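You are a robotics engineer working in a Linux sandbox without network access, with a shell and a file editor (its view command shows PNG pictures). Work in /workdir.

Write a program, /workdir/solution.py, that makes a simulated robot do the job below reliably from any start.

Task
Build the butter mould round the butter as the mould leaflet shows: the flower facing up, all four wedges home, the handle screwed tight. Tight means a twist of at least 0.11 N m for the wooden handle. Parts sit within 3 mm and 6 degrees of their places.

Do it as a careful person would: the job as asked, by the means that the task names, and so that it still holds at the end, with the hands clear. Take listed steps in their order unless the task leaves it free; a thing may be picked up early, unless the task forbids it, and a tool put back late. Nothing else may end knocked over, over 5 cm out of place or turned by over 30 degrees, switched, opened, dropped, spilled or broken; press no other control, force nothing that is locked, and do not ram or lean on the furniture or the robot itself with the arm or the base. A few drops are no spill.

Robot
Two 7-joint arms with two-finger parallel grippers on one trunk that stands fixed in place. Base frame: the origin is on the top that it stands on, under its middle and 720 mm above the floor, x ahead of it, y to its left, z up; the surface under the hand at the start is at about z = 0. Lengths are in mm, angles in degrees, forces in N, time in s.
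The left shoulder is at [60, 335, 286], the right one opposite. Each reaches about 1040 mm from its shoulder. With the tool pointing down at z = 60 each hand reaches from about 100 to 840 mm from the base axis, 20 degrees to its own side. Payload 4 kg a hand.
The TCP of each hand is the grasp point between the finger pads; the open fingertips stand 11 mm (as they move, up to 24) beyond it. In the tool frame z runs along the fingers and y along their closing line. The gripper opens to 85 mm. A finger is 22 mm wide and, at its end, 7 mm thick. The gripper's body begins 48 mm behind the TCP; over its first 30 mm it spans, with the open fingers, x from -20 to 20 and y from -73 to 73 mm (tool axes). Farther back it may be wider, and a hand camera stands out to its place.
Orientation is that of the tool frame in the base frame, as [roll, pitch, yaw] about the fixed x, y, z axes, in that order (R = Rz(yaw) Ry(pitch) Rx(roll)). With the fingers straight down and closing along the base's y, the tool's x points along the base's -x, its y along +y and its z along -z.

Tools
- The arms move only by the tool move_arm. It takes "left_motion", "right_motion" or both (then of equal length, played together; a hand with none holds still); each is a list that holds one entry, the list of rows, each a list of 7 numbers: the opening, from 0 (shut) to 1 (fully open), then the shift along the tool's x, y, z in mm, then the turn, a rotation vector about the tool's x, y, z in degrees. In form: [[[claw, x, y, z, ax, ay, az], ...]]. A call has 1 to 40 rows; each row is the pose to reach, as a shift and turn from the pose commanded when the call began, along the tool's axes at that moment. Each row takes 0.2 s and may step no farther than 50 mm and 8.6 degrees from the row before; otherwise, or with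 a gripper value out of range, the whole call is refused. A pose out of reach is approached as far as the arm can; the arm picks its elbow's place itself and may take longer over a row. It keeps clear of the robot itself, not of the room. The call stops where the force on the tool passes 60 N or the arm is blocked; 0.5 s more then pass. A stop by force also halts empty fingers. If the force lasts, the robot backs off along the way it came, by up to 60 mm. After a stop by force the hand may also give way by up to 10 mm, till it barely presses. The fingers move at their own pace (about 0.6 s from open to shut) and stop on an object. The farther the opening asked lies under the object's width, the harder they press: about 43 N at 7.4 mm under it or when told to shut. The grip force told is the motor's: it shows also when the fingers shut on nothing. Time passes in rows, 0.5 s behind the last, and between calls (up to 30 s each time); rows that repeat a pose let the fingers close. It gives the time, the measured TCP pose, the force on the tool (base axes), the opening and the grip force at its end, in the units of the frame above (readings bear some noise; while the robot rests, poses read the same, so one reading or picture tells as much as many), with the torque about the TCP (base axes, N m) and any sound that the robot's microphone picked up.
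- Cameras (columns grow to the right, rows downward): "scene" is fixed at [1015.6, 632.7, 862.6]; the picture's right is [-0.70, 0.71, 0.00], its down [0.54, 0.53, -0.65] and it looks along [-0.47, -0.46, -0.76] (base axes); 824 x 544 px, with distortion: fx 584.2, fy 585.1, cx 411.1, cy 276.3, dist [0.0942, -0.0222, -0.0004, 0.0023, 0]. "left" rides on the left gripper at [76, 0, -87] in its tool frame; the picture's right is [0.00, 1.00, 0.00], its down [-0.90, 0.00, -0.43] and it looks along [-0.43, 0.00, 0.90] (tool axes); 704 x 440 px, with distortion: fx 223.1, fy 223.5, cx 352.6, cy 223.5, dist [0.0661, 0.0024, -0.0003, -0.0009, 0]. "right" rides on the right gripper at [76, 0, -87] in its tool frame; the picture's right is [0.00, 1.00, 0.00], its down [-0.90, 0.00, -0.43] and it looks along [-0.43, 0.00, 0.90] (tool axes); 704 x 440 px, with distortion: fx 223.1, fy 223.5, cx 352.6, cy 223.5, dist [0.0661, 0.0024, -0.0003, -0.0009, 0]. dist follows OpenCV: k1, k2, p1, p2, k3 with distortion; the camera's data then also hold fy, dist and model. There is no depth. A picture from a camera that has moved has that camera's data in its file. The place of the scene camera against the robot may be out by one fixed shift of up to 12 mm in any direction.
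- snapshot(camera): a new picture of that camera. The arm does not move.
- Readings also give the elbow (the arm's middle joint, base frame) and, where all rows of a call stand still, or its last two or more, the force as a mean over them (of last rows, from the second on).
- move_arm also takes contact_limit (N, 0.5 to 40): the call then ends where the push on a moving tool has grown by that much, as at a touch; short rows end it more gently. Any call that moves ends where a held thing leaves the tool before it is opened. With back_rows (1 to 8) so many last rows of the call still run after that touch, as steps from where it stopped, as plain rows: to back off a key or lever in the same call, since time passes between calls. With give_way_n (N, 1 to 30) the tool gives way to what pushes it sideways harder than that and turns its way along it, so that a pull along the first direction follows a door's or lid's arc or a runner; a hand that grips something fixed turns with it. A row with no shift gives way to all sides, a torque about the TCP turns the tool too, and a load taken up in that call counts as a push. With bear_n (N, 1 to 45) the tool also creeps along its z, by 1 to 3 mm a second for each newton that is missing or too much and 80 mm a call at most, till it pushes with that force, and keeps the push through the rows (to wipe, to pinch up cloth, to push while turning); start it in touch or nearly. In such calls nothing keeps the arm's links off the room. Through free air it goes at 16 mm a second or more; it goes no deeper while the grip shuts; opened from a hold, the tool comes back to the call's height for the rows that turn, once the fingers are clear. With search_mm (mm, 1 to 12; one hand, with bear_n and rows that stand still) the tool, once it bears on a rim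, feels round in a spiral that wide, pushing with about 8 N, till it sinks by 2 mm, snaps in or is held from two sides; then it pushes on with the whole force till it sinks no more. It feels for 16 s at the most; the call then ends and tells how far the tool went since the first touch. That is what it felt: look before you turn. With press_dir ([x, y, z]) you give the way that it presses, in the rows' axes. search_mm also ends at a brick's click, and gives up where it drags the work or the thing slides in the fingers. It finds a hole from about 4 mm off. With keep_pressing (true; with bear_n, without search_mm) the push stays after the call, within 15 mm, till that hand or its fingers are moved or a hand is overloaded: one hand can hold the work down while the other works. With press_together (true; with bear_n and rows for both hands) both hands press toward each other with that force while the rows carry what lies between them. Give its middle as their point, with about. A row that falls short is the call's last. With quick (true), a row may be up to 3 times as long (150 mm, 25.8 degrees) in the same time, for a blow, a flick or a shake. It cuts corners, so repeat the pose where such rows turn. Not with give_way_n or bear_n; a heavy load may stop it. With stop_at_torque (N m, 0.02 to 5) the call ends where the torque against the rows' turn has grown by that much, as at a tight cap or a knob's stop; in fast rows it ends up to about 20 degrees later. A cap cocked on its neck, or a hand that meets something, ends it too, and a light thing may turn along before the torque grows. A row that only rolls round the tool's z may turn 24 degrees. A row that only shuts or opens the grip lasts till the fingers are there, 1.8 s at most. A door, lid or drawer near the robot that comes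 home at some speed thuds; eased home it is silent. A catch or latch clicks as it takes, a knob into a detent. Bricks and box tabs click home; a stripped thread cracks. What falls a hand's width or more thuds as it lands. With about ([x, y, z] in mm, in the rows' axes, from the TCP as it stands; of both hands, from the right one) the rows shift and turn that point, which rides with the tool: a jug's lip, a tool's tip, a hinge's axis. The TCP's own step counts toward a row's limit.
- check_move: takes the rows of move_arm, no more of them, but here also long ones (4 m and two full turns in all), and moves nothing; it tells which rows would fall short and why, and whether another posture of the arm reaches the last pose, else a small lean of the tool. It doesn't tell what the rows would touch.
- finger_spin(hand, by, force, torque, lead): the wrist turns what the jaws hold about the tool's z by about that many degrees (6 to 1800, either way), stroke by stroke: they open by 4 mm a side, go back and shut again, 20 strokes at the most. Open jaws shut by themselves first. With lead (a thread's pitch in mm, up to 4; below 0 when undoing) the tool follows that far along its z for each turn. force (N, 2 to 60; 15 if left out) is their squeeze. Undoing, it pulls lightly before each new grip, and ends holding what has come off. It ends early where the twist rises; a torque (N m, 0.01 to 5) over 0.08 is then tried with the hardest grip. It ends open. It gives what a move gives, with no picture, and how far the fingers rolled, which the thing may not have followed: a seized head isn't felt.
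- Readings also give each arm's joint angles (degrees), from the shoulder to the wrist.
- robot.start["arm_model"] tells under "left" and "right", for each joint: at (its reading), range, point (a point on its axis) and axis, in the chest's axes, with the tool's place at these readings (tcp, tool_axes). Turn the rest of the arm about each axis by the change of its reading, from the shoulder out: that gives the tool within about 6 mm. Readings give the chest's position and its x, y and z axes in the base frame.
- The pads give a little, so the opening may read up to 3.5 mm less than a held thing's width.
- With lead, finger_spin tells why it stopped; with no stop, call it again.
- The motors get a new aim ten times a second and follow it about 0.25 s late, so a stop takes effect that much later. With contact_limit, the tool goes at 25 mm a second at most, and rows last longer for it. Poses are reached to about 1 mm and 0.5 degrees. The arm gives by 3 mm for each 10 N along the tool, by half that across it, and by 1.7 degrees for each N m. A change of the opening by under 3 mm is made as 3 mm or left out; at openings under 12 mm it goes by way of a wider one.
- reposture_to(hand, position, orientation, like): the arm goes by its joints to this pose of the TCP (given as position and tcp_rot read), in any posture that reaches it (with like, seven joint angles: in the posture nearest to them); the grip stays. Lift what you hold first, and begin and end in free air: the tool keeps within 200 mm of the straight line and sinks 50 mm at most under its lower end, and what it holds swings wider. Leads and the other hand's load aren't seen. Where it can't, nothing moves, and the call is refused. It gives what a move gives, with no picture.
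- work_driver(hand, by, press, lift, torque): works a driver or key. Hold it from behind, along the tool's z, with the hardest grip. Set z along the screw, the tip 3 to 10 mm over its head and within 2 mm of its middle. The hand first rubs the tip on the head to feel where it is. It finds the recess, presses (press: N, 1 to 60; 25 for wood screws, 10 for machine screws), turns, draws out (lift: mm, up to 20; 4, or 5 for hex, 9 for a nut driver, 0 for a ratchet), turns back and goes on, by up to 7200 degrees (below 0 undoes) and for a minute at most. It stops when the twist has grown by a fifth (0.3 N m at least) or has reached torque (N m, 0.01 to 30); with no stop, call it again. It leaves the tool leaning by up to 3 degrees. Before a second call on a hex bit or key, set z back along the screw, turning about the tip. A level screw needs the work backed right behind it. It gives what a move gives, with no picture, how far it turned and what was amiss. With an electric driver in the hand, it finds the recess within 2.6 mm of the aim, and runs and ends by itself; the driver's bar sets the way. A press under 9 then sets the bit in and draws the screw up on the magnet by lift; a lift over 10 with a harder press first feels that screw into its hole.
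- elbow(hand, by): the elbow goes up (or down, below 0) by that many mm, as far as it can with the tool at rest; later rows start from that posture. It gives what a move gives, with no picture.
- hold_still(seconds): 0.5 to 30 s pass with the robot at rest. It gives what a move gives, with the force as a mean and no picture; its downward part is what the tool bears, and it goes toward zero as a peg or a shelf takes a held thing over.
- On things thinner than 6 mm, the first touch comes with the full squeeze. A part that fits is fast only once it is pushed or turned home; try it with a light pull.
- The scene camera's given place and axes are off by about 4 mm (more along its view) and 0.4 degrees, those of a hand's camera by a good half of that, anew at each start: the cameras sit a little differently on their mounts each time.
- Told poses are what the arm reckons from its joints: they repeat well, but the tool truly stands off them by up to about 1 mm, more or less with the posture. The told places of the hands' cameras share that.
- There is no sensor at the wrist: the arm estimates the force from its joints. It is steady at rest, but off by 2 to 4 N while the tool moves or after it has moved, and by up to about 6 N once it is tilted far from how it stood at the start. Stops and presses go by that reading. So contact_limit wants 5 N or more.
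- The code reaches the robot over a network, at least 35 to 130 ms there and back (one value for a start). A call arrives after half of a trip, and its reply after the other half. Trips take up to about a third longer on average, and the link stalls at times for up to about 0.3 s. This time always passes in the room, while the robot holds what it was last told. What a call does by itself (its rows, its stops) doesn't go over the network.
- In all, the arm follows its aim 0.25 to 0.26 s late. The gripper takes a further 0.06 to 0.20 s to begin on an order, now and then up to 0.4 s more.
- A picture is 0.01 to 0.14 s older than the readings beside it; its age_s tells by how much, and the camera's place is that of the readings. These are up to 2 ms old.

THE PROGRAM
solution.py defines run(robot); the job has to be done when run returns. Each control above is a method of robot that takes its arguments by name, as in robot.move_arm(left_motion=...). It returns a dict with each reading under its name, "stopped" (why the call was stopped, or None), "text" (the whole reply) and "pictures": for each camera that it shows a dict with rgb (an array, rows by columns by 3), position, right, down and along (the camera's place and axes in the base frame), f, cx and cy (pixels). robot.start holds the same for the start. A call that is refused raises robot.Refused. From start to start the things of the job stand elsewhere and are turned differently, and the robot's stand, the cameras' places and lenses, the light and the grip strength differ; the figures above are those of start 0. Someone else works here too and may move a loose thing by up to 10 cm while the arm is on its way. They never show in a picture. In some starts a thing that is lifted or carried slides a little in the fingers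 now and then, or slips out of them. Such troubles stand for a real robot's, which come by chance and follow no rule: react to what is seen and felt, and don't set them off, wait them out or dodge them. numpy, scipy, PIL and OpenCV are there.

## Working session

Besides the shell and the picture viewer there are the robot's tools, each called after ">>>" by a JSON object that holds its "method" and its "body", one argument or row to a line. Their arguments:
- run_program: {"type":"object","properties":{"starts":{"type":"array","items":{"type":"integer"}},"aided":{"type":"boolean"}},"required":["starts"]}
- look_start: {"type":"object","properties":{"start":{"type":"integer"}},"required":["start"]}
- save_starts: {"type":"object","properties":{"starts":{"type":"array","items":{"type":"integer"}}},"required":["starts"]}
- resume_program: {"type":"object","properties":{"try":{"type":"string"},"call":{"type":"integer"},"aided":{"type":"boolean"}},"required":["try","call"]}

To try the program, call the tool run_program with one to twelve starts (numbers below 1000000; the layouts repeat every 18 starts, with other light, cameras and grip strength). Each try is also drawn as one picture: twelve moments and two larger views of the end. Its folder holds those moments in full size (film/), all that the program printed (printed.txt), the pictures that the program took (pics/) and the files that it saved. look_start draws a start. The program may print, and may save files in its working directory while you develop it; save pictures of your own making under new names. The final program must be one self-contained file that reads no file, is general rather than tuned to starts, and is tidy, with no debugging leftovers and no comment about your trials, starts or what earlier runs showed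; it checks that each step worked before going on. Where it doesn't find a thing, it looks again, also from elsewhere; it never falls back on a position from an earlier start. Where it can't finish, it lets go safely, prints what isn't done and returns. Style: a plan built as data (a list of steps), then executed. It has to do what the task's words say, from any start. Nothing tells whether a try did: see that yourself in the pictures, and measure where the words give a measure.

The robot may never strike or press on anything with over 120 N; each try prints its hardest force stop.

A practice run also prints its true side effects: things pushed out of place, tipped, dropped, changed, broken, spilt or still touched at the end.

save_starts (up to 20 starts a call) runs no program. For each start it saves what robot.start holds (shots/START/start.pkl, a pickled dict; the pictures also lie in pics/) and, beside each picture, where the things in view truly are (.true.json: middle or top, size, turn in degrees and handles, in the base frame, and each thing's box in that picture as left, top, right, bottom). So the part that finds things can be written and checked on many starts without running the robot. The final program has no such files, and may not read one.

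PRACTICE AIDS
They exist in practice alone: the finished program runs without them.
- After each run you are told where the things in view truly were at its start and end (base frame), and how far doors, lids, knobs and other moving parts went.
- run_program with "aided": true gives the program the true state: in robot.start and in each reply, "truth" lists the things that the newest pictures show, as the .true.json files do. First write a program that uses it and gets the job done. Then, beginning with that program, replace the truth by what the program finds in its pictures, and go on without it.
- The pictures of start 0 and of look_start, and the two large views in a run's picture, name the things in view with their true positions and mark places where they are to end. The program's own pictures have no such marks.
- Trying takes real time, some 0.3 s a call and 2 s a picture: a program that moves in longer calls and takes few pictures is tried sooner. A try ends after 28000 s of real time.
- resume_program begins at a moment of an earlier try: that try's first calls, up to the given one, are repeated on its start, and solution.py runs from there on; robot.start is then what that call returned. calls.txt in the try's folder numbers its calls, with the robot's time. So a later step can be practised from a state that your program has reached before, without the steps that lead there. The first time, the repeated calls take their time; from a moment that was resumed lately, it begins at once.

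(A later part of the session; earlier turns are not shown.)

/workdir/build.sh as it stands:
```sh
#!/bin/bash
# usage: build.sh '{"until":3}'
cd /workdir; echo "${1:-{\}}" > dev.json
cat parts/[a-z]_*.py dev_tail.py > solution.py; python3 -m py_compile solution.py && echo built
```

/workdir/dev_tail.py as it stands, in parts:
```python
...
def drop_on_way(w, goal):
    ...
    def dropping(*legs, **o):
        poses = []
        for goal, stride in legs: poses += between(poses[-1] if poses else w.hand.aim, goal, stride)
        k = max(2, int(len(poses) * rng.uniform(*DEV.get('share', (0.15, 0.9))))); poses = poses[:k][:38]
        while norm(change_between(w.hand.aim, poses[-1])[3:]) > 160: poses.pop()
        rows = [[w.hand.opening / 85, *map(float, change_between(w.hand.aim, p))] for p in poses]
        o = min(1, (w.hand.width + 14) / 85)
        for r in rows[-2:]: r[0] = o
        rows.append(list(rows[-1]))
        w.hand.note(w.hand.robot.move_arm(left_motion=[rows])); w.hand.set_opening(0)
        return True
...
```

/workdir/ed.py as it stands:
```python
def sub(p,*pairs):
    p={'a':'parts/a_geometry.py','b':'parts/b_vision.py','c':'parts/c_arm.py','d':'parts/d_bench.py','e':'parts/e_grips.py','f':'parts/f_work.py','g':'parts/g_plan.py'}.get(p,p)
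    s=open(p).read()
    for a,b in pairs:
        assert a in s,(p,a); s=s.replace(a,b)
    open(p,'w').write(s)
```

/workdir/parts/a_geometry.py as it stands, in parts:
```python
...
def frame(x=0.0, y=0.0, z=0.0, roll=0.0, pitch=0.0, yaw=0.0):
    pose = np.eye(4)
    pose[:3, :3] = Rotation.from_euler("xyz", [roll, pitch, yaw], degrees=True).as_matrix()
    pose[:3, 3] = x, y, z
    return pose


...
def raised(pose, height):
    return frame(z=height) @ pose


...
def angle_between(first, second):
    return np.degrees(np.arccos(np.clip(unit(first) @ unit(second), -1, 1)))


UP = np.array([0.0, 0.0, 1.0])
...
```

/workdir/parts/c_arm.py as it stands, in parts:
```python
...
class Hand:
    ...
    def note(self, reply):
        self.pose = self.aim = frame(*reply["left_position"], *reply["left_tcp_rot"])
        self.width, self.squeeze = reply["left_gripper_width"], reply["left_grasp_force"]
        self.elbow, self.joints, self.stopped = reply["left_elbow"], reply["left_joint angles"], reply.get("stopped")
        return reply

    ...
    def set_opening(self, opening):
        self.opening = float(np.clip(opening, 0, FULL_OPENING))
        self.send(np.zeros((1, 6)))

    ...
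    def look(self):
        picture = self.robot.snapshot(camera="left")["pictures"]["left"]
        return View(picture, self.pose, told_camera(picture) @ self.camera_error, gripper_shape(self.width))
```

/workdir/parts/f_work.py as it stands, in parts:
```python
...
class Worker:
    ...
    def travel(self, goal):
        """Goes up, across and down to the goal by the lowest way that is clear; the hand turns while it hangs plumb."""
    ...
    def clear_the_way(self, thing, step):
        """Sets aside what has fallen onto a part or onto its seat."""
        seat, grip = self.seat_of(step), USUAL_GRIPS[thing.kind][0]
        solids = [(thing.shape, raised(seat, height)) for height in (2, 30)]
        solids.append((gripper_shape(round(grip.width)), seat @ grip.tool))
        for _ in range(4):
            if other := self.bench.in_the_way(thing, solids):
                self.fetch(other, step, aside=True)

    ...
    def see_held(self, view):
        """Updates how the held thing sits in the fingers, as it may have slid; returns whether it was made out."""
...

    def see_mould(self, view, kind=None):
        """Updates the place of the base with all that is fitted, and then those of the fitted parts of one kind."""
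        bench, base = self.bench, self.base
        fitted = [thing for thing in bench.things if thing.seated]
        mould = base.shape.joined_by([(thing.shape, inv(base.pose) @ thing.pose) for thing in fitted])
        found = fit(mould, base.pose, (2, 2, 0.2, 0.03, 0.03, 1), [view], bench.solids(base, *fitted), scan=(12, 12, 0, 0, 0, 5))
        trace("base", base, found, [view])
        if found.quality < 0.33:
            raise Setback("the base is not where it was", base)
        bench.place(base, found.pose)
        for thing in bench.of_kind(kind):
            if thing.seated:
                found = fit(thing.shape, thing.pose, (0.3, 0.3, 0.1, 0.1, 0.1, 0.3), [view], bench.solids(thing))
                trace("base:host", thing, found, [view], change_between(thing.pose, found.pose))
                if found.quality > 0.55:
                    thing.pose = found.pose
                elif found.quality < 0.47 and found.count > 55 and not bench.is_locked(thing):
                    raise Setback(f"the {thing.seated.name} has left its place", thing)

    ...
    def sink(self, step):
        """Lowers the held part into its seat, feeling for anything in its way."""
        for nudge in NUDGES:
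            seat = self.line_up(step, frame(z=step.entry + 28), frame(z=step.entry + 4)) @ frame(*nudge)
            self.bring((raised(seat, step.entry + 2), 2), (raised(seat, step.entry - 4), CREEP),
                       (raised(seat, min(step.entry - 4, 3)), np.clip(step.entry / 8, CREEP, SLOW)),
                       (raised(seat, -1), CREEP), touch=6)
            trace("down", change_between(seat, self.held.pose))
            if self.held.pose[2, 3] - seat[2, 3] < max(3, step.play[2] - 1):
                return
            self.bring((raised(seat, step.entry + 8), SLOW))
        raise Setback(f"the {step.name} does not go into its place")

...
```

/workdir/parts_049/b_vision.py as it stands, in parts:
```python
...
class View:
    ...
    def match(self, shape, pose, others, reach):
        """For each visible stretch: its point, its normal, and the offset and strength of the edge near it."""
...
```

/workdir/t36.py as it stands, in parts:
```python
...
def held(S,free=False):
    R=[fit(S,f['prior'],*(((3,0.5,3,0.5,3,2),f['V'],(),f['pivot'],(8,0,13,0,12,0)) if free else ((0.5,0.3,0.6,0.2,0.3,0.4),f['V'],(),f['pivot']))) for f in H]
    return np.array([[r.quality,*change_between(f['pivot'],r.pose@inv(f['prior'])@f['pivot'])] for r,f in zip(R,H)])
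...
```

```bash
cd /workdir; grep -E "^  held: " runs/0[345]*/log.txt | python3 -c "
import sys,re
for l in sys.stdin:
    m=re.match(r'runs/(\S+)/log.txt:  held: (\w+)\[.*?\]( terr=(\S+))? q=([\d.]+) l=\d+ n=(\d+).*fit#(\d+)',l)
    if m and float(m[5])<.45: print(m[1],m[2],'terr',m[4],'q',m[5],'n',m[6],'fit',m[7])
"; sed -n '/^def fit/,/^def calibrate/p' parts/b_vision.py
```

```text
030_start15 plate terr 0.5 q 0.30 n 232 fit 32
033_start16 butter terr 3.0 q 0.43 n 58 fit 31
033_start16 side terr 0.7 q 0.06 n 11 fit 47
033_start16 side terr 0.8 q 0.23 n 11 fit 70
033_start17 end terr 75.8 q 0.26 n 74 fit 20
033_start17 end terr 292.1 q 0.26 n 74 fit 21
033_start17 end terr 200.4 q 0.27 n 74 fit 22
033_start17 end terr 123.7 q 0.30 n 71 fit 24
033_start17 end terr 291.0 q 0.40 n 73 fit 25
033_start17 end terr 234.9 q 0.32 n 73 fit 26
036_start34 handle terr None q 0.40 n 38 fit 136
038_start112 butter terr None q 0.18 n 57 fit 27
039_start20 plate terr 3.8 q 0.34 n 178 fit 26
039_start20 side terr 18.1 q 0.43 n 59 fit 59
039_start20 side terr 14.0 q 0.28 n 52 fit 78
039_start21 side terr 6.7 q 0.32 n 116 fit 43
039_start21 side terr 1.3 q 0.44 n 8 fit 45
039_start21 side terr 6.2 q 0.31 n 51 fit 47
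039_start21 side terr 1.1 q 0.19 n 51 fit 61
039_start22 side terr 63.3 q 0.44 n 49 fit 42
040_start21 end terr None q 0.43 n 80 fit 6
040_start21 side terr None q 0.10 n 10 fit 29
040_start21 handle terr None q 0.43 n 32 fit 133
041_start23 butter terr None q 0.40 n 74 fit 4
044_start27 side terr 8.2 q 0.39 n 47 fit 43
044_start27 lid terr 0.5 q 0.43 n 104 fit 127
044_start29 side terr 5.5 q 0.37 n 53 fit 48
051_start206 butter terr 4.3 q 0.32 n 42 fit 29
051_start211 side terr 51.6 q 0.23 n 150 fit 63
051_start211 side terr 36.9 q 0.44 n 107 fit 66
051_start217 side terr 1.0 q 0.32 n 55 fit 58
051_start217 side terr 0.9 q 0.41 n 54 fit 62
051_start217 side terr 0.5 q 0.37 n 54 fit 76
def fit(shape, pose, spread, views, others=(), pivot=None, scan=None):
    """Refines a pose.

    spread is how far it may be off, along and about the pivot's axes (upright, through the
    shape's middle, if none is given); scan holds the limits of a coarse search made first.
    """
    start = upright_pivot(shape, pose) if pivot is None else pivot
    place, spread = inv(start) @ pose, np.array(spread, float)
    pivot = start if scan is None else sweep(shape, pose, start, scan, views, others)[1]
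    for reach in (3.5, 2.5, 1.8, 1.5, 1.5):
        found = []
        for view in views:
            points, normals, offset, strength = view.match(shape, pivot @ place, others, reach)
            found.append((view.leverage(carry(pivot @ place, points), normals, pivot), offset, strength))
        leverage, offset, strength = map(np.concatenate, zip(*found))
        change = robust_step(leverage, offset, strength, reach, change_between(start, pivot), spread)
        pivot = pivot @ from_change(change)
    hits = strength * np.exp(-0.5 * ((offset - leverage @ change) / 0.7) ** 2)
    latest = hits[len(hits) - len(found[-1][1]):]
    return Fit(pivot @ place, hits.sum() / (len(hits) + 5), latest.sum() / (len(latest) + 5), len(hits))


def unless_beaten(likely, other, lead):
    """The fit that was likelier beforehand, unless the other is better by this much."""
    return other if other.quality > likely.quality + lead else likely


def calibrate(pose, views):
```

```bash
cd /workdir; python3 - <<'E'
from ed import sub
sub('f',
("""    def see_mould(self, view, kind=None):""",
'''    def see_held_aside(self):
        """Looks at the held thing before other backgrounds, as its edges may fade into one; if it is seen, it is brought back."""
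        pose = self.held.pose
        for turn in (35, -35):
            self.travel(raised(pose, 60) @ frame(yaw=turn) @ inv(self.grip))
            if self.see_held(self.hand.look()):
                self.travel(pose @ inv(self.grip))
                return True
        return False

    def see_mould(self, view, kind=None):'''),
("""        for _ in range(4):
            view = self.hand.look()
            if not self.see_held(view) or angle_between(self.grip[:3, 2], -UP) > 16:""",
"""        for glance in range(4):
            view = self.hand.look()
            is_known = self.see_held(view) or glance > 0 or self.see_held_aside()
            if not is_known or angle_between(self.grip[:3, 2], -UP) > 16:"""),
("< max(3, step.play[2] - 1):","< max(4.5, step.play[2] - 1):"))
sub('dev_tail.py',("w.hand.note(w.hand.robot.move_arm(left_motion=[rows])); w.hand.set_opening(0)","w.hand.note(w.hand.robot.move_arm(left_motion=[rows])); w.hand.set_opening(85 * o); w.hand.set_opening(0)"))
E
cat parts/c_arm.py | sed -n 1,176p; ls runs/051_start217/state*
```

```text
# ---------------------------------------------------------------- the arm

SHOULDER = np.array([60.0, 335.0, 286.0])
UPPER_ARM, FOREARM, HAND = 420.8, 314.4, 309.5
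FULL_OPENING = 85.0
REST, REST_JOINTS = [480, 430, 350], [-14, 15, 0, 82, 0, 82, 13]
PARKING = np.array([450.0, -420.0, 300.0])      # of the right hand


class Setback(Exception):
    """Something did not go as planned; thing is the one whose place is now in doubt."""

    def __init__(self, message, thing=None):
        super().__init__(message)
        self.thing = thing


def downward(x, y, z, heading=0.0, lean=0.0):
    """The tool with its fingers down and its camera toward heading; lean tips the fingers that way."""
    return frame(x, y, z, roll=180, pitch=-lean, yaw=heading)


def heading_of(tool):
    return wrapped(bearing(tool[:3, 1]) + 90)


def plumb(tool):
    return downward(*tool[:3, 3], heading_of(tool))


def wrist_angle(tool):
    """Where the last joint stands while the hand hangs plumb at this place and heading."""
    return wrapped(bearing(tool[:3, 3] - SHOULDER) - heading_of(tool))


def raised_elbow(tool):
    """The elbow and the wrist, from the shoulder, with the elbow as high as it can be."""
    wrist = tool[:3, 3] - HAND * tool[:3, 2] - SHOULDER
    way = unit(wrist)
    along = min((UPPER_ARM ** 2 - FOREARM ** 2 + wrist @ wrist) / (2 * norm(wrist)), UPPER_ARM)
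    return along * way + np.sqrt(UPPER_ARM ** 2 - along ** 2) * unit(UP - way * way[2]), wrist


def is_too_far(tool):
    """Whether the arm would be nearly straight, or the upper arm too low to pass over the leaflet."""
    elbow, wrist = raised_elbow(tool)
    return norm(wrist) > 725 or elbow[2] < 0.43 * elbow[0]


def within_reach(tool):
    """The tool drawn toward the shoulder as far as is needed."""
    while is_too_far(tool) and norm(way := (SHOULDER - tool[:3, 3])[:2]) > 300:
        tool = frame(*4 * unit(way)) @ tool
    return tool


def strain(tool):
    """How awkward a pose of the tool is; inf if a joint is at its end, or the camera or the elbow hangs low."""
    lean, turn = angle_between(tool[:3, 2], -UP), abs(wrist_angle(tool))
    if lean > 57 or tool[2, 0] < -0.66 or turn > 155 or is_too_far(tool):
        return np.inf
    elbow, wrist = raised_elbow(tool)
    hinge, bend = np.cross(wrist - elbow, tool[:3, 2]), angle_between(wrist - elbow, tool[:3, 2])
    if (min(norm(wrist), norm(wrist - 70 * tool[:3, 2])) < 256 or bend > 108
            or angle_between(hinge, np.cross(UP, wrist)) > 75 or angle_between(hinge, -tool[:3, 1]) > 158):
        return np.inf
    return (lean / 30) ** 2 + turn / 100 + (15 / bend) ** 2


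def between(start, end, stride):
    """Poses from start to end, eased at both ends; the wrist turns the way that stays within its range."""
    first, last = (bearing(pose[:3, 3] - SHOULDER) - wrist_angle(pose) for pose in (start, end))
    leaning = frame(yaw=-first) @ start
    turn = np.r_[0, 0, 0, change_between(leaning, frame(yaw=-last) @ end)[3:]]
    shift = end[:3, 3] - start[:3, 3]
    count = int(max(norm(shift) / stride, (abs(last - first) + norm(turn)) / 7.5)) + 1
    paces = np.r_[0.5, np.ones(count - 1), 0.5] if count > 1 else np.ones(1)
    poses = []
    for share in np.cumsum(paces) / paces.sum():
        poses.append(frame(yaw=first + share * (last - first)) @ leaning @ from_change(share * turn))
        poses[-1][:3, 3] = start[:3, 3] + share * shift
    return poses


class Hand:
    """The left arm with its gripper and camera."""

    def __init__(self, robot):
        self.robot, self.opening, self.camera_error = robot, FULL_OPENING, np.eye(4)
        self.note(robot.start)

    def note(self, reply):
        self.pose = self.aim = frame(*reply["left_position"], *reply["left_tcp_rot"])
        self.width, self.squeeze = reply["left_gripper_width"], reply["left_grasp_force"]
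        self.elbow, self.joints, self.stopped = reply["left_elbow"], reply["left_joint angles"], reply.get("stopped")
        return reply

    def call(self, control, **arguments):
        try:
            return self.note(control(**arguments))
        except self.robot.Refused as refusal:
            raise Setback(f"a call was refused: {refusal}") from refusal

    def send(self, changes, **options):
        """Sends rows, and keeps track of the commanded pose from which the next ones will count."""
        aim = self.aim @ from_change(changes[-1])
        rows = [[self.opening / FULL_OPENING, *map(float, change)] for change in changes]
        self.call(self.robot.move_arm, left_motion=[rows], **options)
        error = change_between(aim, self.pose)
        if not self.stopped and norm(error) < 4:
            self.aim = aim @ from_change(error * 0.3 * np.any(changes))

    def make_ready(self):
        """Parks the right arm beside the work and straightens the left one."""
        reply = self.call(self.robot.elbow, hand="right", by=150)
        shift = carry(inv(frame(*reply["right_position"], *reply["right_tcp_rot"])), PARKING)
        rows = [[1.0, *map(float, share * shift), 0, 0, 0] for share in np.linspace(0, 1, 14)[1:]]
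        self.call(self.robot.move_arm, right_motion=[rows])
        self.straighten()

    def straighten(self):
        """Goes up high and brings the joints into the middle of their ranges."""
        self.move((within_reach(raised(self.aim, REST[2] - self.aim[2, 3])), 30))
        self.call(self.robot.reposture_to, hand="left", position=REST, orientation=[180, 0, 0], like=REST_JOINTS)

    def is_contorted(self):
        return max(map(abs, self.joints[0:5:2])) > 105

    def move(self, *legs, **options):
        """Follows legs of (pose, mm a row) and comes to rest; returns whether it got there."""
        poses = []
        for goal, stride in legs:
            poses += between(poses[-1] if poses else self.aim, goal, stride)
        while poses:
            changes, lean = [], 0
            while poses and len(changes) < 39 and (not changes or norm(changes[-1][3:]) < 160 and lean < 20):
                lean = angle_between(self.aim[:3, 2], poses[0][:3, 2])
                changes.append(change_between(self.aim, poses.pop(0)))
            goal = self.aim @ from_change(changes[-1])
            self.send(changes + changes[-1:], **options)
            if self.stopped or norm(change_between(goal, self.pose)) > 10:
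                return False
            if lean > 10:
                self.raise_elbow()
        return True

    def raise_elbow(self):
        """Keeps the upper arm well above the table; turns of the hand make the elbow sag."""
        sag = float(SHOULDER[2] + raised_elbow(self.pose)[0][2] - self.elbow[2])
        if sag > 15:
            self.call(self.robot.elbow, hand="left", by=sag - 2)

    def set_opening(self, opening):
        self.opening = float(np.clip(opening, 0, FULL_OPENING))
        self.send(np.zeros((1, 6)))

    def spin(self, by, **options):
        self.call(self.robot.finger_spin, hand="left", by=by, **options)
        self.opening = self.width

    def felt_squeeze(self):
        """The grip force as a mean of three readings."""
        readings = []
        for _ in range(3):
            self.send(np.zeros((1, 6)))
            readings.append(self.squeeze)
        return np.mean(readings)

    def holds_something(self):
        return self.width > 3 and self.squeeze > 0.7

    def look(self):
        picture = self.robot.snapshot(camera="left")["pictures"]["left"]
        return View(picture, self.pose, told_camera(picture) @ self.camera_error, gripper_shape(self.width))
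runs/051_start217/state113.pkl
runs/051_start217/state131.pkl
runs/051_start217/state148.pkl
runs/051_start217/state166.pkl
runs/051_start217/state196.pkl
runs/051_start217/state207.pkl
runs/051_start217/state228.pkl
runs/051_start217/state257.pkl
runs/051_start217/state268.pkl
runs/051_start217/state289.pkl
runs/051_start217/state318.pkl
runs/051_start217/state329.pkl
runs/051_start217/state348.pkl
runs/051_start217/state368.pkl
runs/051_start217/state388.pkl
runs/051_start217/state412.pkl
runs/051_start217/state436.pkl
runs/051_start217/state454.pkl
runs/051_start217/state47.pkl
runs/051_start217/state485.pkl
runs/051_start217/state504.pkl
runs/051_start217/state537.pkl
runs/051_start217/state556.pkl
runs/051_start217/state585.pkl
runs/051_start217/state604.pkl
runs/051_start217/state80.pkl
runs/051_start217/state95.pkl
```

```bash
cd /workdir; ./build.sh '{"until":6,"resume":"/workdir/runs/051_start217/state196.pkl"}'
```

```text
built
```

>>> {"method": "resume_program", "body": {
  "try": "051_start217",
  "call": 196,
  "aided": true
}}

```text
start 217: the program ran to its end; ended at 477 s after 64 calls; force stops 0; side effects: none; picture: runs/052_start217/film.png
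truly, at the start (base frame, mm): mould end middle [484.0, -59.0, 46.0], turned -175.0 degrees; mould side middle [604.0, -50.0, 43.0], turned 95.0 degrees; mould end middle [424.0, -64.0, 46.0], turned -175.0 degrees; mould side middle [544.0, -54.0, 43.0], turned 95.0 degrees; locking wedge middle [615.0, 396.0, 47.0], turned 90.0 degrees; locking wedge middle [615.0, 442.0, 47.0], turned 90.0 degrees; locking wedge middle [615.0, 488.0, 47.0], turned 90.0 degrees; locking wedge middle [615.0, 534.0, 47.0], turned 90.0 degrees; flower plate middle [650.0, 277.0, 8.0], turned 70.0 degrees; cold butter block middle [518.0, 465.0, 29.0], turned 180.0 degrees; mould lid middle [518.0, 550.0, 32.0], turned 180.0 degrees; wooden handle middle [473.0, 610.0, 17.0], turned -104.0 degrees; butter board middle [510.0, 465.0, 21.0], turned 90.0 degrees; mould leaflet middle [245.0, 237.0, 133.0], turned 92.0 degrees; mould wall board middle [519.0, -56.0, 5.0], turned 95.0 degrees; mould base middle [500.0, 200.0, 15.0], turned 90.0 degrees
truly, at the end (base frame, mm): mould end middle [500.0, 260.0, 60.0], turned -90.0 degrees; mould side middle [536.0, 201.0, 63.0], turned 90.0 degrees; mould end middle [500.0, 140.0, 60.0], turned -90.0 degrees; mould side middle [464.0, 201.0, 63.0], turned 90.0 degrees; locking wedge middle [615.0, 396.0, 47.0], turned 90.0 degrees; locking wedge middle [615.0, 442.0, 47.0], turned 90.0 degrees; locking wedge middle [615.0, 488.0, 47.0], turned 90.0 degrees; locking wedge middle [615.0, 534.0, 47.0], turned 90.0 degrees; cold butter block middle [500.0, 200.0, 65.0], turned 90.0 degrees; mould lid middle [518.0, 550.0, 32.0], turned -180.0 degrees; wooden handle middle [473.0, 610.0, 17.0], turned -104.0 degrees; mould base middle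 [500.0, 200.0, 15.0], turned 90.0 degrees; mould leaflet middle [245.0, 237.0, 133.0], turned 92.0 degrees; butter board middle [510.0, 465.0, 21.0], turned 90.0 degrees; mould wall board middle [519.0, -56.0, 5.0], turned 95.0 degrees
cpu 5 calls 260
```

```bash
cd /workdir; grep -E "held:|SETBACK|===|^#.*move" runs/052_start217/log.txt | grep -E -A3 "held:" | cut -c1-170 | sed -E 's/F=.*//' | head -40
```

```text
  held: side[411.89 200.69  48.49  -0.3    0.32 -90.  ] terr=1.1 q=0.36 l=36 n=55 [412.52 200.82  48.88  -0.4    0.22 -89.63] [-0.22 -0.71 -0.38 -0.1   0.1  -0.37]  fit#2
#208 t=398.2 move 12  p=[412.0 200.4 168.5] r=[179.7 0.2 -55.2] 
  held: side[411.7  200.29 108.99  -0.3    0.22 -55.2 ] terr=0.6 q=0.51 l=51 n=54 [412.18 201.04 109.29  -0.44   0.13 -54.87] [-0.42 -0.93 -0.3  -0.14  0.1  -0.33]  fit#3
#210 t=401.8 move 12  p=[411.0 200.2 107.9] r=[179.7 0.4 -90.2] 
#211 t=403.8 move 6 {'contact_limit': 8} p=[420.4 200.1 92.4] r=[-179.7 0.2 -90.1] 
  held: side[421.53 200.52  33.2    0.16   0.12 -89.77] terr=1.7 q=0.62 l=62 n=55 [422.06 202.12  31.9   -0.09   1.91 -90.26] [-0.21 -0.7   1.33 -0.25 -1.78  0.49]  fit#7
#213 t=405.3 move 2 {'contact_limit': 8} p=[419.8 199.9 94.4] r=[-179.8 -1.6 -90.1] 
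  held: side[421.35 200.02  33.87  -0.18   0.11 -90.26] terr=1.9 q=0.62 l=62 n=55 [421.11 200.04  33.83  -0.14   0.12 -90.22] [-0.01  0.27  0.04  0.04 -0.01 -0.04]  fit#1
#215 t=407.7 move 8 {'contact_limit': 5} p=[419.6 199.7 90.2] r=[-179.9 -1.1 -90.1] 
#216 t=409.2 move 1  p=[419.0 200.5 90.0] r=[-179.6 -1.6 -90.1] 
#217 t=410.2 move 1  p=[419.0 200.5 90.1] r=[-179.6 -1.6 -90.1] 
--
  held: side[588.59 200.19  47.76  -0.1    0.13 -89.6 ] terr=0.7 q=0.57 l=57 n=55 [589.8  200.33  47.5   -0.3    0.11 -89.73] [-0.14 -1.36  0.26 -0.2   0.02  0.13]  fit#2
#242 t=450.2 move 6 {'contact_limit': 8} p=[579.2 200.7 94.8] r=[179.9 0.0 -89.6] 
  held: side[580.3  201.03  34.9   -0.3    0.11 -89.73] terr=1.9 q=0.64 l=64 n=55 [580.39 200.94  34.67  -0.32   0.18 -89.79] [ 0.14 -0.1   0.22 -0.02 -0.07  0.06]  fit#2
#244 t=452.9 move 8 {'contact_limit': 5} p=[579.5 200.6 89.9] r=[179.9 -0.1 -89.6] 
#245 t=454.3 move 1  p=[579.5 200.6 89.8] r=[179.9 -0.1 -89.6] 
#246 t=455.4 move 1  p=[579.5 200.6 89.8] r=[179.9 -0.1 -89.6] 
```

```bash
cd /workdir; ./build.sh '{"draws":6,"pick":2,"seed":12,"most":1,"odds":0.1,"patience":12}'
```

```text
built
```

>>> {"method": "run_program", "body": {
  "starts": [218,219,220,221,222,223,224,225],
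  "aided": true
}}

```text
start 218: the program ran to its end; ended at 1047 s after 493 calls; force stops 0; side effects: none; picture: runs/053_start218/film.png
truly, at the start (base frame, mm): mould end middle [484.0, -45.0, 46.0], turned 173.0 degrees; mould side middle [603.0, -60.0, 43.0], turned 83.0 degrees; mould end middle [424.0, -38.0, 46.0], turned 173.0 degrees; mould side middle [543.0, -53.0, 43.0], turned 83.0 degrees; locking wedge middle [624.0, 405.0, 47.0], turned 92.0 degrees; locking wedge middle [622.0, 451.0, 47.0], turned 92.0 degrees; locking wedge middle [620.0, 497.0, 47.0], turned 92.0 degrees; locking wedge middle [618.0, 543.0, 47.0], turned 92.0 degrees; flower plate middle [468.0, 369.0, 18.0], turned 156.0 degrees; cold butter block middle [524.0, 470.0, 29.0], turned -178.0 degrees; mould lid middle [521.0, 555.0, 32.0], turned -178.0 degrees; wooden handle middle [702.0, 346.0, 17.0], turned 3.0 degrees; mould leaflet middle [263.0, 224.0, 133.0], turned 88.0 degrees; butter board middle [516.0, 470.0, 21.0], turned 92.0 degrees; mould wall board middle [519.0, -49.0, 5.0], turned 83.0 degrees; mould base middle [500.0, 200.0, 15.0], turned 90.0 degrees
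truly, at the end (base frame, mm): mould end middle [501.0, 260.0, 60.0], turned -91.0 degrees; mould side middle [536.0, 200.0, 63.0], turned 89.0 degrees; mould end middle [499.0, 139.0, 60.0], turned -91.0 degrees; mould side middle [464.0, 201.0, 63.0], turned 89.0 degrees; locking wedge middle [552.0, 259.0, 80.0], turned 89.0 degrees; locking wedge middle [550.0, 139.0, 80.0], turned 89.0 degrees; locking wedge middle [450.0, 260.0, 80.0], turned 89.0 degrees; locking wedge middle [449.0, 140.0, 80.0], turned 89.0 degrees; cold butter block middle [501.0, 199.0, 65.0], turned 91.0 degrees; mould lid middle [500.0, 200.0, 105.0], turned 88.0 degrees; wooden handle middle [500.0, 200.0, 140.0], turned -78.0 degrees; butter board middle [516.0, 470.0, 21.0], turned 92.0 degrees; mould leaflet middle [263.0, 224.0, 133.0], turned 88.0 degrees; mould base middle [500.0, 200.0, 15.0], turned 90.0 degrees
drops [5, 11]
Setback: the plate has slipped.
Setback: the side has slipped.
Setback: the handle has slipped.
The mould is built.
cpu 255 calls 493

start 219: the program ran to its end; ended at 917 s after 447 calls; force stops 0; side effects: none; picture: runs/053_start219/film.png
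truly, at the start (base frame, mm): mould end middle [480.0, -72.0, 46.0], turned 178.0 degrees; mould side middle [600.0, -77.0, 43.0], turned 88.0 degrees; mould end middle [420.0, -70.0, 46.0], turned 178.0 degrees; mould side middle [540.0, -74.0, 43.0], turned 88.0 degrees; locking wedge middle [611.0, 395.0, 47.0], turned 91.0 degrees; locking wedge middle [610.0, 441.0, 47.0], turned 91.0 degrees; locking wedge middle [609.0, 487.0, 47.0], turned 91.0 degrees; locking wedge middle [608.0, 533.0, 47.0], turned 91.0 degrees; flower plate middle [443.0, 364.0, 18.0], turned -170.0 degrees; cold butter block middle [513.0, 461.0, 29.0], turned -179.0 degrees; mould lid middle [511.0, 546.0, 32.0], turned -179.0 degrees; wooden handle middle [647.0, 256.0, 17.0], turned 36.0 degrees; butter board middle [505.0, 461.0, 21.0], turned 91.0 degrees; mould wall board middle [515.0, -73.0, 5.0], turned 88.0 degrees; mould leaflet middle [255.0, 209.0, 133.0], turned 92.0 degrees; mould base middle [500.0, 200.0, 15.0], turned 90.0 degrees
truly, at the end (base frame, mm): mould end middle [501.0, 260.0, 60.0], turned -90.0 degrees; mould side middle [537.0, 199.0, 63.0], turned 89.0 degrees; mould end middle [500.0, 139.0, 60.0], turned -90.0 degrees; mould side middle [464.0, 200.0, 63.0], turned 90.0 degrees; locking wedge middle [552.0, 259.0, 80.0], turned 90.0 degrees; locking wedge middle [551.0, 139.0, 80.0], turned 90.0 degrees; locking wedge middle [450.0, 259.0, 80.0], turned 90.0 degrees; locking wedge middle [449.0, 140.0, 80.0], turned 89.0 degrees; mould lid middle [500.0, 200.0, 105.0], turned 89.0 degrees; wooden handle middle [500.0, 200.0, 140.0], turned 92.0 degrees; butter board middle [505.0, 461.0, 21.0], turned 91.0 degrees; mould base middle [500.0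, 200.0, 15.0], turned 90.0 degrees; mould leaflet middle [255.0, 209.0, 133.0], turned 92.0 degrees
drops [1, 8]
Setback: the end has slipped.
Setback: the side has slipped.
Setback: the wedge has slipped.
The mould is built.
cpu 139 calls 447

start 220: the program ran to its end; ended at 1403 s after 485 calls; force stops 0; side effects: none; picture: runs/053_start220/film.png
truly, at the start (base frame, mm): mould end middle [490.0, -57.0, 46.0], turned -178.0 degrees; mould side middle [610.0, -53.0, 43.0], turned 92.0 degrees; mould end middle [430.0, -58.0, 46.0], turned -178.0 degrees; mould side middle [550.0, -55.0, 43.0], turned 92.0 degrees; locking wedge middle [618.0, 389.0, 47.0], turned 90.0 degrees; locking wedge middle [618.0, 435.0, 47.0], turned 90.0 degrees; locking wedge middle [618.0, 481.0, 47.0], turned 90.0 degrees; locking wedge middle [618.0, 527.0, 47.0], turned 90.0 degrees; flower plate middle [415.0, 536.0, 18.0], turned 89.0 degrees; cold butter block middle [521.0, 458.0, 29.0], turned 180.0 degrees; mould lid middle [521.0, 543.0, 32.0], turned 180.0 degrees; wooden handle middle [522.0, 607.0, 17.0], turned -79.0 degrees; butter board middle [513.0, 458.0, 21.0], turned 90.0 degrees; mould base middle [500.0, 200.0, 15.0], turned 90.0 degrees; mould wall board middle [525.0, -56.0, 5.0], turned 92.0 degrees; mould leaflet middle [263.0, 223.0, 133.0], turned 96.0 degrees
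truly, at the end (base frame, mm): mould end middle [500.0, 260.0, 60.0], turned -90.0 degrees; mould side middle [536.0, 199.0, 63.0], turned 90.0 degrees; mould end middle [500.0, 140.0, 60.0], turned -90.0 degrees; mould side middle [464.0, 200.0, 63.0], turned 90.0 degrees; locking wedge middle [618.0, 390.0, 47.0], turned 90.0 degrees; locking wedge middle [618.0, 435.0, 47.0], turned 90.0 degrees; locking wedge middle [618.0, 481.0, 47.0], turned 90.0 degrees; locking wedge middle [618.0, 527.0, 47.0], turned 90.0 degrees; cold butter block middle [499.0, 200.0, 65.0], turned 90.0 degrees; mould lid middle [521.0, 543.0, 32.0], turned 180.0 degrees; wooden handle middle [522.0, 607.0, 17.0], turned -79.0 degrees; mould base middle [500.0, 200.0, 15.0], turned 90.0 degrees; mould wall board middle [525.0, -56.0, 5.0], turned 92.0 degrees; butter board middle [513.0, 458.0, 21.0], turned 90.0 degrees; mould leaflet middle [263.0, 223.0, 133.0], turned 96.0 degrees
drops [0, 8]
Setback: the end has slipped.
Setback: the wedge has slipped.
Setback: the wedge is not where it was.
Setback: the wedge is not where it was.
Setback: the wedge is not where it was.
Setback: the wedge cannot be gripped where it lies.
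Setback: the wedge is not where it was.
Setback: the wedge is not where it was.
Setback: the wedge is not where it was.
Setback: the wedge is not where it was.
Setback: the wedge is not where it was.
Setback: the wedge is not where it was.
Setback: the wedge is not where it was.
cpu 1096 calls 485

start 221: the program ran to its end; ended at 1531 s after 609 calls; force stops 0; side effects: none; picture: runs/053_start221/film.png
truly, at the start (base frame, mm): mould end middle [474.0, -78.0, 46.0], turned -172.0 degrees; mould side middle [593.0, -61.0, 43.0], turned 98.0 degrees; mould end middle [415.0, -86.0, 46.0], turned -172.0 degrees; mould side middle [534.0, -69.0, 43.0], turned 98.0 degrees; locking wedge middle [622.0, 396.0, 47.0], turned 88.0 degrees; locking wedge middle [623.0, 442.0, 47.0], turned 88.0 degrees; locking wedge middle [625.0, 488.0, 47.0], turned 88.0 degrees; locking wedge middle [626.0, 534.0, 47.0], turned 88.0 degrees; flower plate middle [647.0, 300.0, 14.0], turned -104.0 degrees; cold butter block middle [527.0, 468.0, 29.0], turned 178.0 degrees; mould lid middle [530.0, 553.0, 32.0], turned 178.0 degrees; wooden handle middle [668.0, 434.0, 17.0], turned 40.0 degrees; mould wall board middle [509.0, -73.0, 5.0], turned 98.0 degrees; mould leaflet middle [254.0, 232.0, 133.0], turned 90.0 degrees; butter board middle [519.0, 469.0, 21.0], turned 88.0 degrees; mould base middle [500.0, 200.0, 15.0], turned 90.0 degrees
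truly, at the end (base frame, mm): mould end middle [500.0, 260.0, 60.0], turned -91.0 degrees; mould side middle [536.0, 198.0, 63.0], turned 90.0 degrees; mould end middle [499.0, 140.0, 60.0], turned -90.0 degrees; mould side middle [463.0, 200.0, 63.0], turned 89.0 degrees; locking wedge middle [551.0, 259.0, 80.0], turned 90.0 degrees; locking wedge middle [550.0, 140.0, 80.0], turned 90.0 degrees; locking wedge middle [449.0, 260.0, 80.0], turned 90.0 degrees; locking wedge middle [449.0, 140.0, 80.0], turned 89.0 degrees; mould lid middle [499.0, 199.0, 105.0], turned 89.0 degrees; wooden handle middle [499.0, 199.0, 140.0], turned -2.0 degrees; butter board middle [522.0, 476.0, 21.0], turned 91.0 degrees; mould leaflet middle [254.0, 232.0, 133.0], turned 90.0 degrees; mould base middle [500.0, 200.0, 15.0], turned 90.0 degrees
drops [6, 9]
Setback: the plate has slipped.
Setback: the wedge has slipped.
Setback: the wedge is not where it was.
Setback: the wedge is not where it was.
Setback: the wedge is not where it was.
Setback: the wedge is not where it was.
Setback: the wedge has slipped.
Setback: the wedge is not where it was.
Setback: the fingers missed the wedge.
The mould is built.
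cpu 783 calls 609

start 222: the program ran to its end; ended at 1038 s after 512 calls; force stops 0; side effects: none; picture: runs/053_start222/film.png
truly, at the start (base frame, mm): mould end middle [480.0, -69.0, 46.0], turned -179.0 degrees; mould side middle [600.0, -67.0, 43.0], turned 91.0 degrees; mould end middle [420.0, -70.0, 46.0], turned -179.0 degrees; mould side middle [540.0, -68.0, 43.0], turned 91.0 degrees; locking wedge middle [614.0, 396.0, 47.0], turned 90.0 degrees; locking wedge middle [614.0, 442.0, 47.0], turned 90.0 degrees; locking wedge middle [614.0, 488.0, 47.0], turned 90.0 degrees; locking wedge middle [614.0, 534.0, 47.0], turned 90.0 degrees; flower plate middle [543.0, 351.0, 18.0], turned -176.0 degrees; cold butter block middle [517.0, 465.0, 29.0], turned 180.0 degrees; mould lid middle [517.0, 550.0, 32.0], turned 180.0 degrees; wooden handle middle [427.0, 352.0, 27.0], turned 143.0 degrees; butter board middle [509.0, 465.0, 21.0], turned 90.0 degrees; mould leaflet middle [261.0, 228.0, 133.0], turned 96.0 degrees; mould base middle [500.0, 200.0, 15.0], turned 90.0 degrees; mould wall board middle [515.0, -68.0, 5.0], turned 91.0 degrees
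truly, at the end (base frame, mm): mould end middle [500.0, 260.0, 60.0], turned 90.0 degrees; mould side middle [536.0, 199.0, 63.0], turned 90.0 degrees; mould end middle [499.0, 140.0, 60.0], turned -90.0 degrees; mould side middle [463.0, 200.0, 63.0], turned 90.0 degrees; locking wedge middle [551.0, 260.0, 80.0], turned 90.0 degrees; locking wedge middle [550.0, 140.0, 80.0], turned 90.0 degrees; locking wedge middle [449.0, 261.0, 80.0], turned 90.0 degrees; locking wedge middle [448.0, 140.0, 80.0], turned 89.0 degrees; mould lid middle [499.0, 200.0, 105.0], turned 89.0 degrees; wooden handle middle [499.0, 200.0, 140.0], turned 54.0 degrees; butter board middle [509.0, 465.0, 21.0], turned 90.0 degrees; mould leaflet middle [261.0, 228.0, 133.0], turned 96.0 degrees; mould base middle [500.0, 200.0, 15.0], turned 90.0 degrees
drops [3, 10]
Setback: the plate has slipped.
Setback: the butter has slipped.
Setback: the lid has slipped.
The mould is built.
cpu 183 calls 512

start 223: the program ran to its end; ended at 956 s after 448 calls; force stops 0; side effects: none; picture: runs/053_start223/film.png
truly, at the start (base frame, mm): mould end middle [476.0, -52.0, 46.0], turned -176.0 degrees; mould side middle [595.0, -43.0, 43.0], turned 94.0 degrees; mould end middle [416.0, -57.0, 46.0], turned -176.0 degrees; mould side middle [535.0, -48.0, 43.0], turned 94.0 degrees; locking wedge middle [597.0, 396.0, 47.0], turned 91.0 degrees; locking wedge middle [596.0, 442.0, 47.0], turned 91.0 degrees; locking wedge middle [595.0, 488.0, 47.0], turned 91.0 degrees; locking wedge middle [594.0, 534.0, 47.0], turned 91.0 degrees; flower plate middle [500.0, 378.0, 18.0], turned -179.0 degrees; cold butter block middle [498.0, 463.0, 29.0], turned -179.0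 degrees; mould lid middle [497.0, 548.0, 32.0], turned -179.0 degrees; wooden handle middle [398.0, 600.0, 20.0], turned 86.0 degrees; butter board middle [490.0, 463.0, 21.0], turned 91.0 degrees; mould wall board middle [511.0, -50.0, 5.0], turned 94.0 degrees; mould base middle [500.0, 200.0, 15.0], turned 90.0 degrees; mould leaflet middle [242.0, 219.0, 133.0], turned 89.0 degrees
truly, at the end (base frame, mm): mould end middle [501.0, 260.0, 60.0], turned -90.0 degrees; mould side middle [536.0, 199.0, 63.0], turned 90.0 degrees; mould end middle [500.0, 140.0, 60.0], turned -90.0 degrees; mould side middle [464.0, 200.0, 63.0], turned 90.0 degrees; locking wedge middle [551.0, 259.0, 80.0], turned 89.0 degrees; locking wedge middle [550.0, 140.0, 80.0], turned 90.0 degrees; locking wedge middle [450.0, 260.0, 80.0], turned 90.0 degrees; locking wedge middle [449.0, 141.0, 80.0], turned 89.0 degrees; mould lid middle [500.0, 199.0, 105.0], turned 89.0 degrees; wooden handle middle [500.0, 199.0, 140.0], turned -57.0 degrees; butter board middle [490.0, 463.0, 21.0], turned 91.0 degrees; mould base middle [500.0, 200.0, 15.0], turned 90.0 degrees; mould leaflet middle [242.0, 219.0, 133.0], turned 89.0 degrees
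drops [6, 11]
Setback: the plate has slipped.
Setback: the wedge has slipped.
Setback: the wedge cannot be gripped where it lies.
Setback: the handle has slipped.
The mould is built.
cpu 221 calls 448

start 224: the program ran to its end; ended at 1191 s after 568 calls; force stops 0; side effects: none; picture: runs/053_start224/film.png
truly, at the start (base frame, mm): mould end middle [482.0, -50.0, 46.0], turned 164.0 degrees; mould side middle [597.0, -84.0, 43.0], turned 74.0 degrees; mould end middle [424.0, -33.0, 46.0], turned 164.0 degrees; mould side middle [539.0, -67.0, 43.0], turned 74.0 degrees; locking wedge middle [600.0, 383.0, 47.0], turned 91.0 degrees; locking wedge middle [600.0, 429.0, 47.0], turned 91.0 degrees; locking wedge middle [599.0, 475.0, 47.0], turned 91.0 degrees; locking wedge middle [599.0, 521.0, 47.0], turned 91.0 degrees; flower plate middle [659.0, 303.0, 8.0], turned 62.0 degrees; cold butter block middle [503.0, 451.0, 29.0], turned -179.0 degrees; mould lid middle [502.0, 536.0, 32.0], turned -179.0 degrees; wooden handle middle [673.0, 557.0, 17.0], turned -48.0 degrees; butter board middle [495.0, 451.0, 21.0], turned 91.0 degrees; mould wall board middle [515.0, -60.0, 5.0], turned 74.0 degrees; mould base middle [500.0, 200.0, 15.0], turned 90.0 degrees; mould leaflet middle [246.0, 215.0, 133.0], turned 89.0 degrees
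truly, at the end (base frame, mm): mould end middle [500.0, 140.0, 60.0], turned -90.0 degrees; mould side middle [536.0, 199.0, 63.0], turned -90.0 degrees; mould end middle [501.0, 260.0, 60.0], turned -90.0 degrees; mould side middle [464.0, 200.0, 63.0], turned 90.0 degrees; locking wedge middle [551.0, 260.0, 80.0], turned 90.0 degrees; locking wedge middle [551.0, 140.0, 80.0], turned 90.0 degrees; locking wedge middle [450.0, 260.0, 80.0], turned 90.0 degrees; locking wedge middle [450.0, 141.0, 80.0], turned 89.0 degrees; mould lid middle [500.0, 200.0, 105.0], turned 89.0 degrees; wooden handle middle [500.0, 200.0, 140.0], turned -37.0 degrees; butter board middle [495.0, 451.0, 21.0], turned 91.0 degrees; mould base middle [500.0, 200.0, 15.0], turned 90.0 degrees; mould leaflet middle [242.0, 214.0, 133.0], turned 90.0 degrees
drops [0, 8]
Setback: the end has slipped.
Setback: the side has slipped.
Setback: the side is not where it was.
Setback: the wedge has slipped.
The mould is built.
cpu 218 calls 568

start 225: the program ran to its end; ended at 1051 s after 490 calls; force stops 0; side effects: none; picture: runs/053_start225/film.png
truly, at the start (base frame, mm): mould end middle [484.0, -70.0, 46.0], turned -166.0 degrees; mould side middle [601.0, -41.0, 43.0], turned 104.0 degrees; mould end middle [426.0, -84.0, 46.0], turned -166.0 degrees; mould side middle [542.0, -55.0, 43.0], turned 104.0 degrees; locking wedge middle [622.0, 409.0, 47.0], turned 94.0 degrees; locking wedge middle [619.0, 454.0, 47.0], turned 94.0 degrees; locking wedge middle [616.0, 500.0, 47.0], turned 94.0 degrees; locking wedge middle [613.0, 546.0, 47.0], turned 94.0 degrees; flower plate middle [527.0, 386.0, 18.0], turned -176.0 degrees; cold butter block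 middle [521.0, 471.0, 29.0], turned -176.0 degrees; mould lid middle [515.0, 555.0, 32.0], turned -176.0 degrees; wooden handle middle [287.0, 588.0, 17.0], turned 135.0 degrees; mould wall board middle [518.0, -61.0, 5.0], turned 104.0 degrees; butter board middle [513.0, 470.0, 21.0], turned 94.0 degrees; mould leaflet middle [255.0, 223.0, 133.0], turned 90.0 degrees; mould base middle [500.0, 200.0, 15.0], turned 90.0 degrees
truly, at the end (base frame, mm): mould end middle [501.0, 260.0, 60.0], turned -91.0 degrees; mould side middle [536.0, 200.0, 63.0], turned 90.0 degrees; mould end middle [500.0, 140.0, 60.0], turned -90.0 degrees; mould side middle [464.0, 201.0, 63.0], turned 90.0 degrees; locking wedge middle [450.0, 260.0, 80.0], turned 89.0 degrees; locking wedge middle [552.0, 260.0, 80.0], turned 89.0 degrees; locking wedge middle [550.0, 140.0, 80.0], turned 90.0 degrees; locking wedge middle [449.0, 141.0, 80.0], turned -90.0 degrees; mould lid middle [500.0, 200.0, 105.0], turned 89.0 degrees; wooden handle middle [500.0, 200.0, 140.0], turned 63.0 degrees; butter board middle [513.0, 470.0, 21.0], turned 94.0 degrees; mould leaflet middle [255.0, 223.0, 133.0], turned 90.0 degrees; mould base middle [500.0, 200.0, 15.0], turned 90.0 degrees
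drops [6, 9]
Setback: the plate has slipped.
Setback: the wedge has slipped.
Setback: the wedge is not where it was.
Setback: the wedge has slipped.
The mould is built.
cpu 359 calls 490
```

```bash
cd /workdir; python3 ev.py 053_start220 053_start221 053_start223 053_start225 053_start224| grep -E "#####|!" | cut -c1-1500
```

```text
##### 053_start220
[0 left end @0] g !end has slipped@41 <end 489 -57 11 0 0 -89 e0.6 q.78> @60 g 
[6 far left wedge @210] g !wedge has slipped@222 LOST  ['wedge'] ?wedge e11.4 q.51 <wedge 636 384 47 90 0 179 e24.6 q.59> @240 g !wedge is not where it was@245 ?wedge e131.2 q.52 <wedge 593 272 21 91 4 0 e157.2 q.64> @263 g !wedge is not where it was@268 LOST  ['wedge'] <wedge 594 245 27 94 6 0 e183.3 q.60> @286 g !wedge is not where it was@291 ?wedge e216.9 q.50 <wedge 592 108 4 82 -4 -179 e252.0 q.64> @310 !wedge cannot be gripped where it lies@311 LOST  ['wedge'] ?wedge e121.3 q.55 <wedge 594 227 26 87 -6 180 e131.2 q.64> @329 g g !wedge is not where it was@338 <wedge 593 279 24 97 4 0 e150.5 q.61> @357 g !wedge is not where it was@362 <wedge 592 252 23 91 5 1 e176.3 q.63> @380 g !wedge is not where it was@385 LOST  ['wedge'] <wedge 592 155 15 88 -4 180 e204.1 q.64> @403 g !wedge is not where it was@408 LOST  ['wedge'] ?wedge e206.1 q.40 <wedge 592 208 7 90 4 0 e222.2 q.68> @427 g !wedge is not where it was@432 LOST  ['wedge'] <wedge 592 180 16 94 4 0 e248.7 q.66> @450 g !wedge is not where it was@455 ?wedge e254.3 q.46 ?wedge e239.6 q.44 <wedge 591 179 17 93 3 1 e249.6 q.57> @480 g !wedge is not where it was@485 
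##### 053_start221
[2 flower plate @65] g !plate has slipped@77 <plate 641 163 2 0 0 -74 e1.8 q.68> @95 g 
[6 far left wedge @198] g !wedge has slipped@210 <wedge 593 270 26 99 4 0 e164.2 q.62> @228 g !wedge is not where it was@233 <wedge 592 212 14 85 -4 180 e154.3 q.65> @251 g !wedge is not where it was@256 ?wedge e180.2 q.44 <wedge 593 231 27 97 4 0 e202.3 q.62> @275 g !wedge is not where it was@280 LOST  ['wedge'] ?wedge e204.2 q.44 <wedge 592 132 19 85 -5 180 e231.1 q.59> @298 g !wedge is not where it was@303 LOST  ['wedge'] LOST  ['wedge'] @315 LOST  ['wedge'] <wedge 622 395 12 0 0 -1 e0.5 q.63> g 
[9 near right wedge @386] g !wedge has slipped@398 <wedge 643 540 39 90 0 -1 e33.6 q.66> @416 g !wedge is not where it was@421 <wedge 642 479 46 90 0 178 e24.8 q.67> @439 g !fingers missed wedge@447 LOST  ['wedge'] ?wedge e95.9 q.33 LOST  ['wedge'] @466 LOST  ['wedge'] <wedge 626 546 12 0 0 4 e1.9 q.66> g 
##### 053_start223
[2 flower plate @65] g !plate has slipped@77 <plate 500 378 10 0 0 2 e0.5 q.81> @95 g 
[6 far left wedge @195] g !wedge has slipped@207 ?wedge e136.3 q.52 <wedge 592 293 3 85 4 0 e142.7 q.65> @225 !wedge cannot be gripped where it lies@226 <wedge 596 395 12 0 0 2 e0.4 q.75> @245 g 
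[11 handle @335] g g g !handle has slipped@382 <handle 491 401 10 0 0 0 e0.6 q.80> @401 g 
##### 053_start225
[2 flower plate @65] g !plate has slipped@77 <plate 522 365 10 0 0 -7 e0.8 q.82> @95 g 
[6 far left wedge @195] g !wedge has slipped@207 LOST  ['wedge'] ?wedge e28.4 q.44 <wedge 634 489 19 90 -8 -176 e39.6 q.64> @225 g 
[8 near left wedge @263] g !wedge is not where it was@268 LOST  ['wedge'] ?wedge e4.8 q.41 <wedge 622 409 11 0 0 6 e1.6 q.71> @286 g 
[9 near right wedge @306] g !wedge has slipped@318 <wedge 572 428 16 -115 -85 -131 e0.8 q.67> @337 g g g 
##### 053_start224
[0 left end @0] g !end has slipped@41 <end 436 6 10 0 0 88 e1.6 q.78> @60 g 
[5 far side @168] g !side has slipped@180 <side 666 175 8 90 0 -88 e1.3 q.86> @199 g g g g !side is not where it was@275 <side 430 385 10 0 0 33 e0.8 q.86> @294 g 
[8 near left wedge @359] g !wedge has slipped@371 <wedge 468 326 21 94 2 -166 e1.2 q.64> @389 g g g 
```

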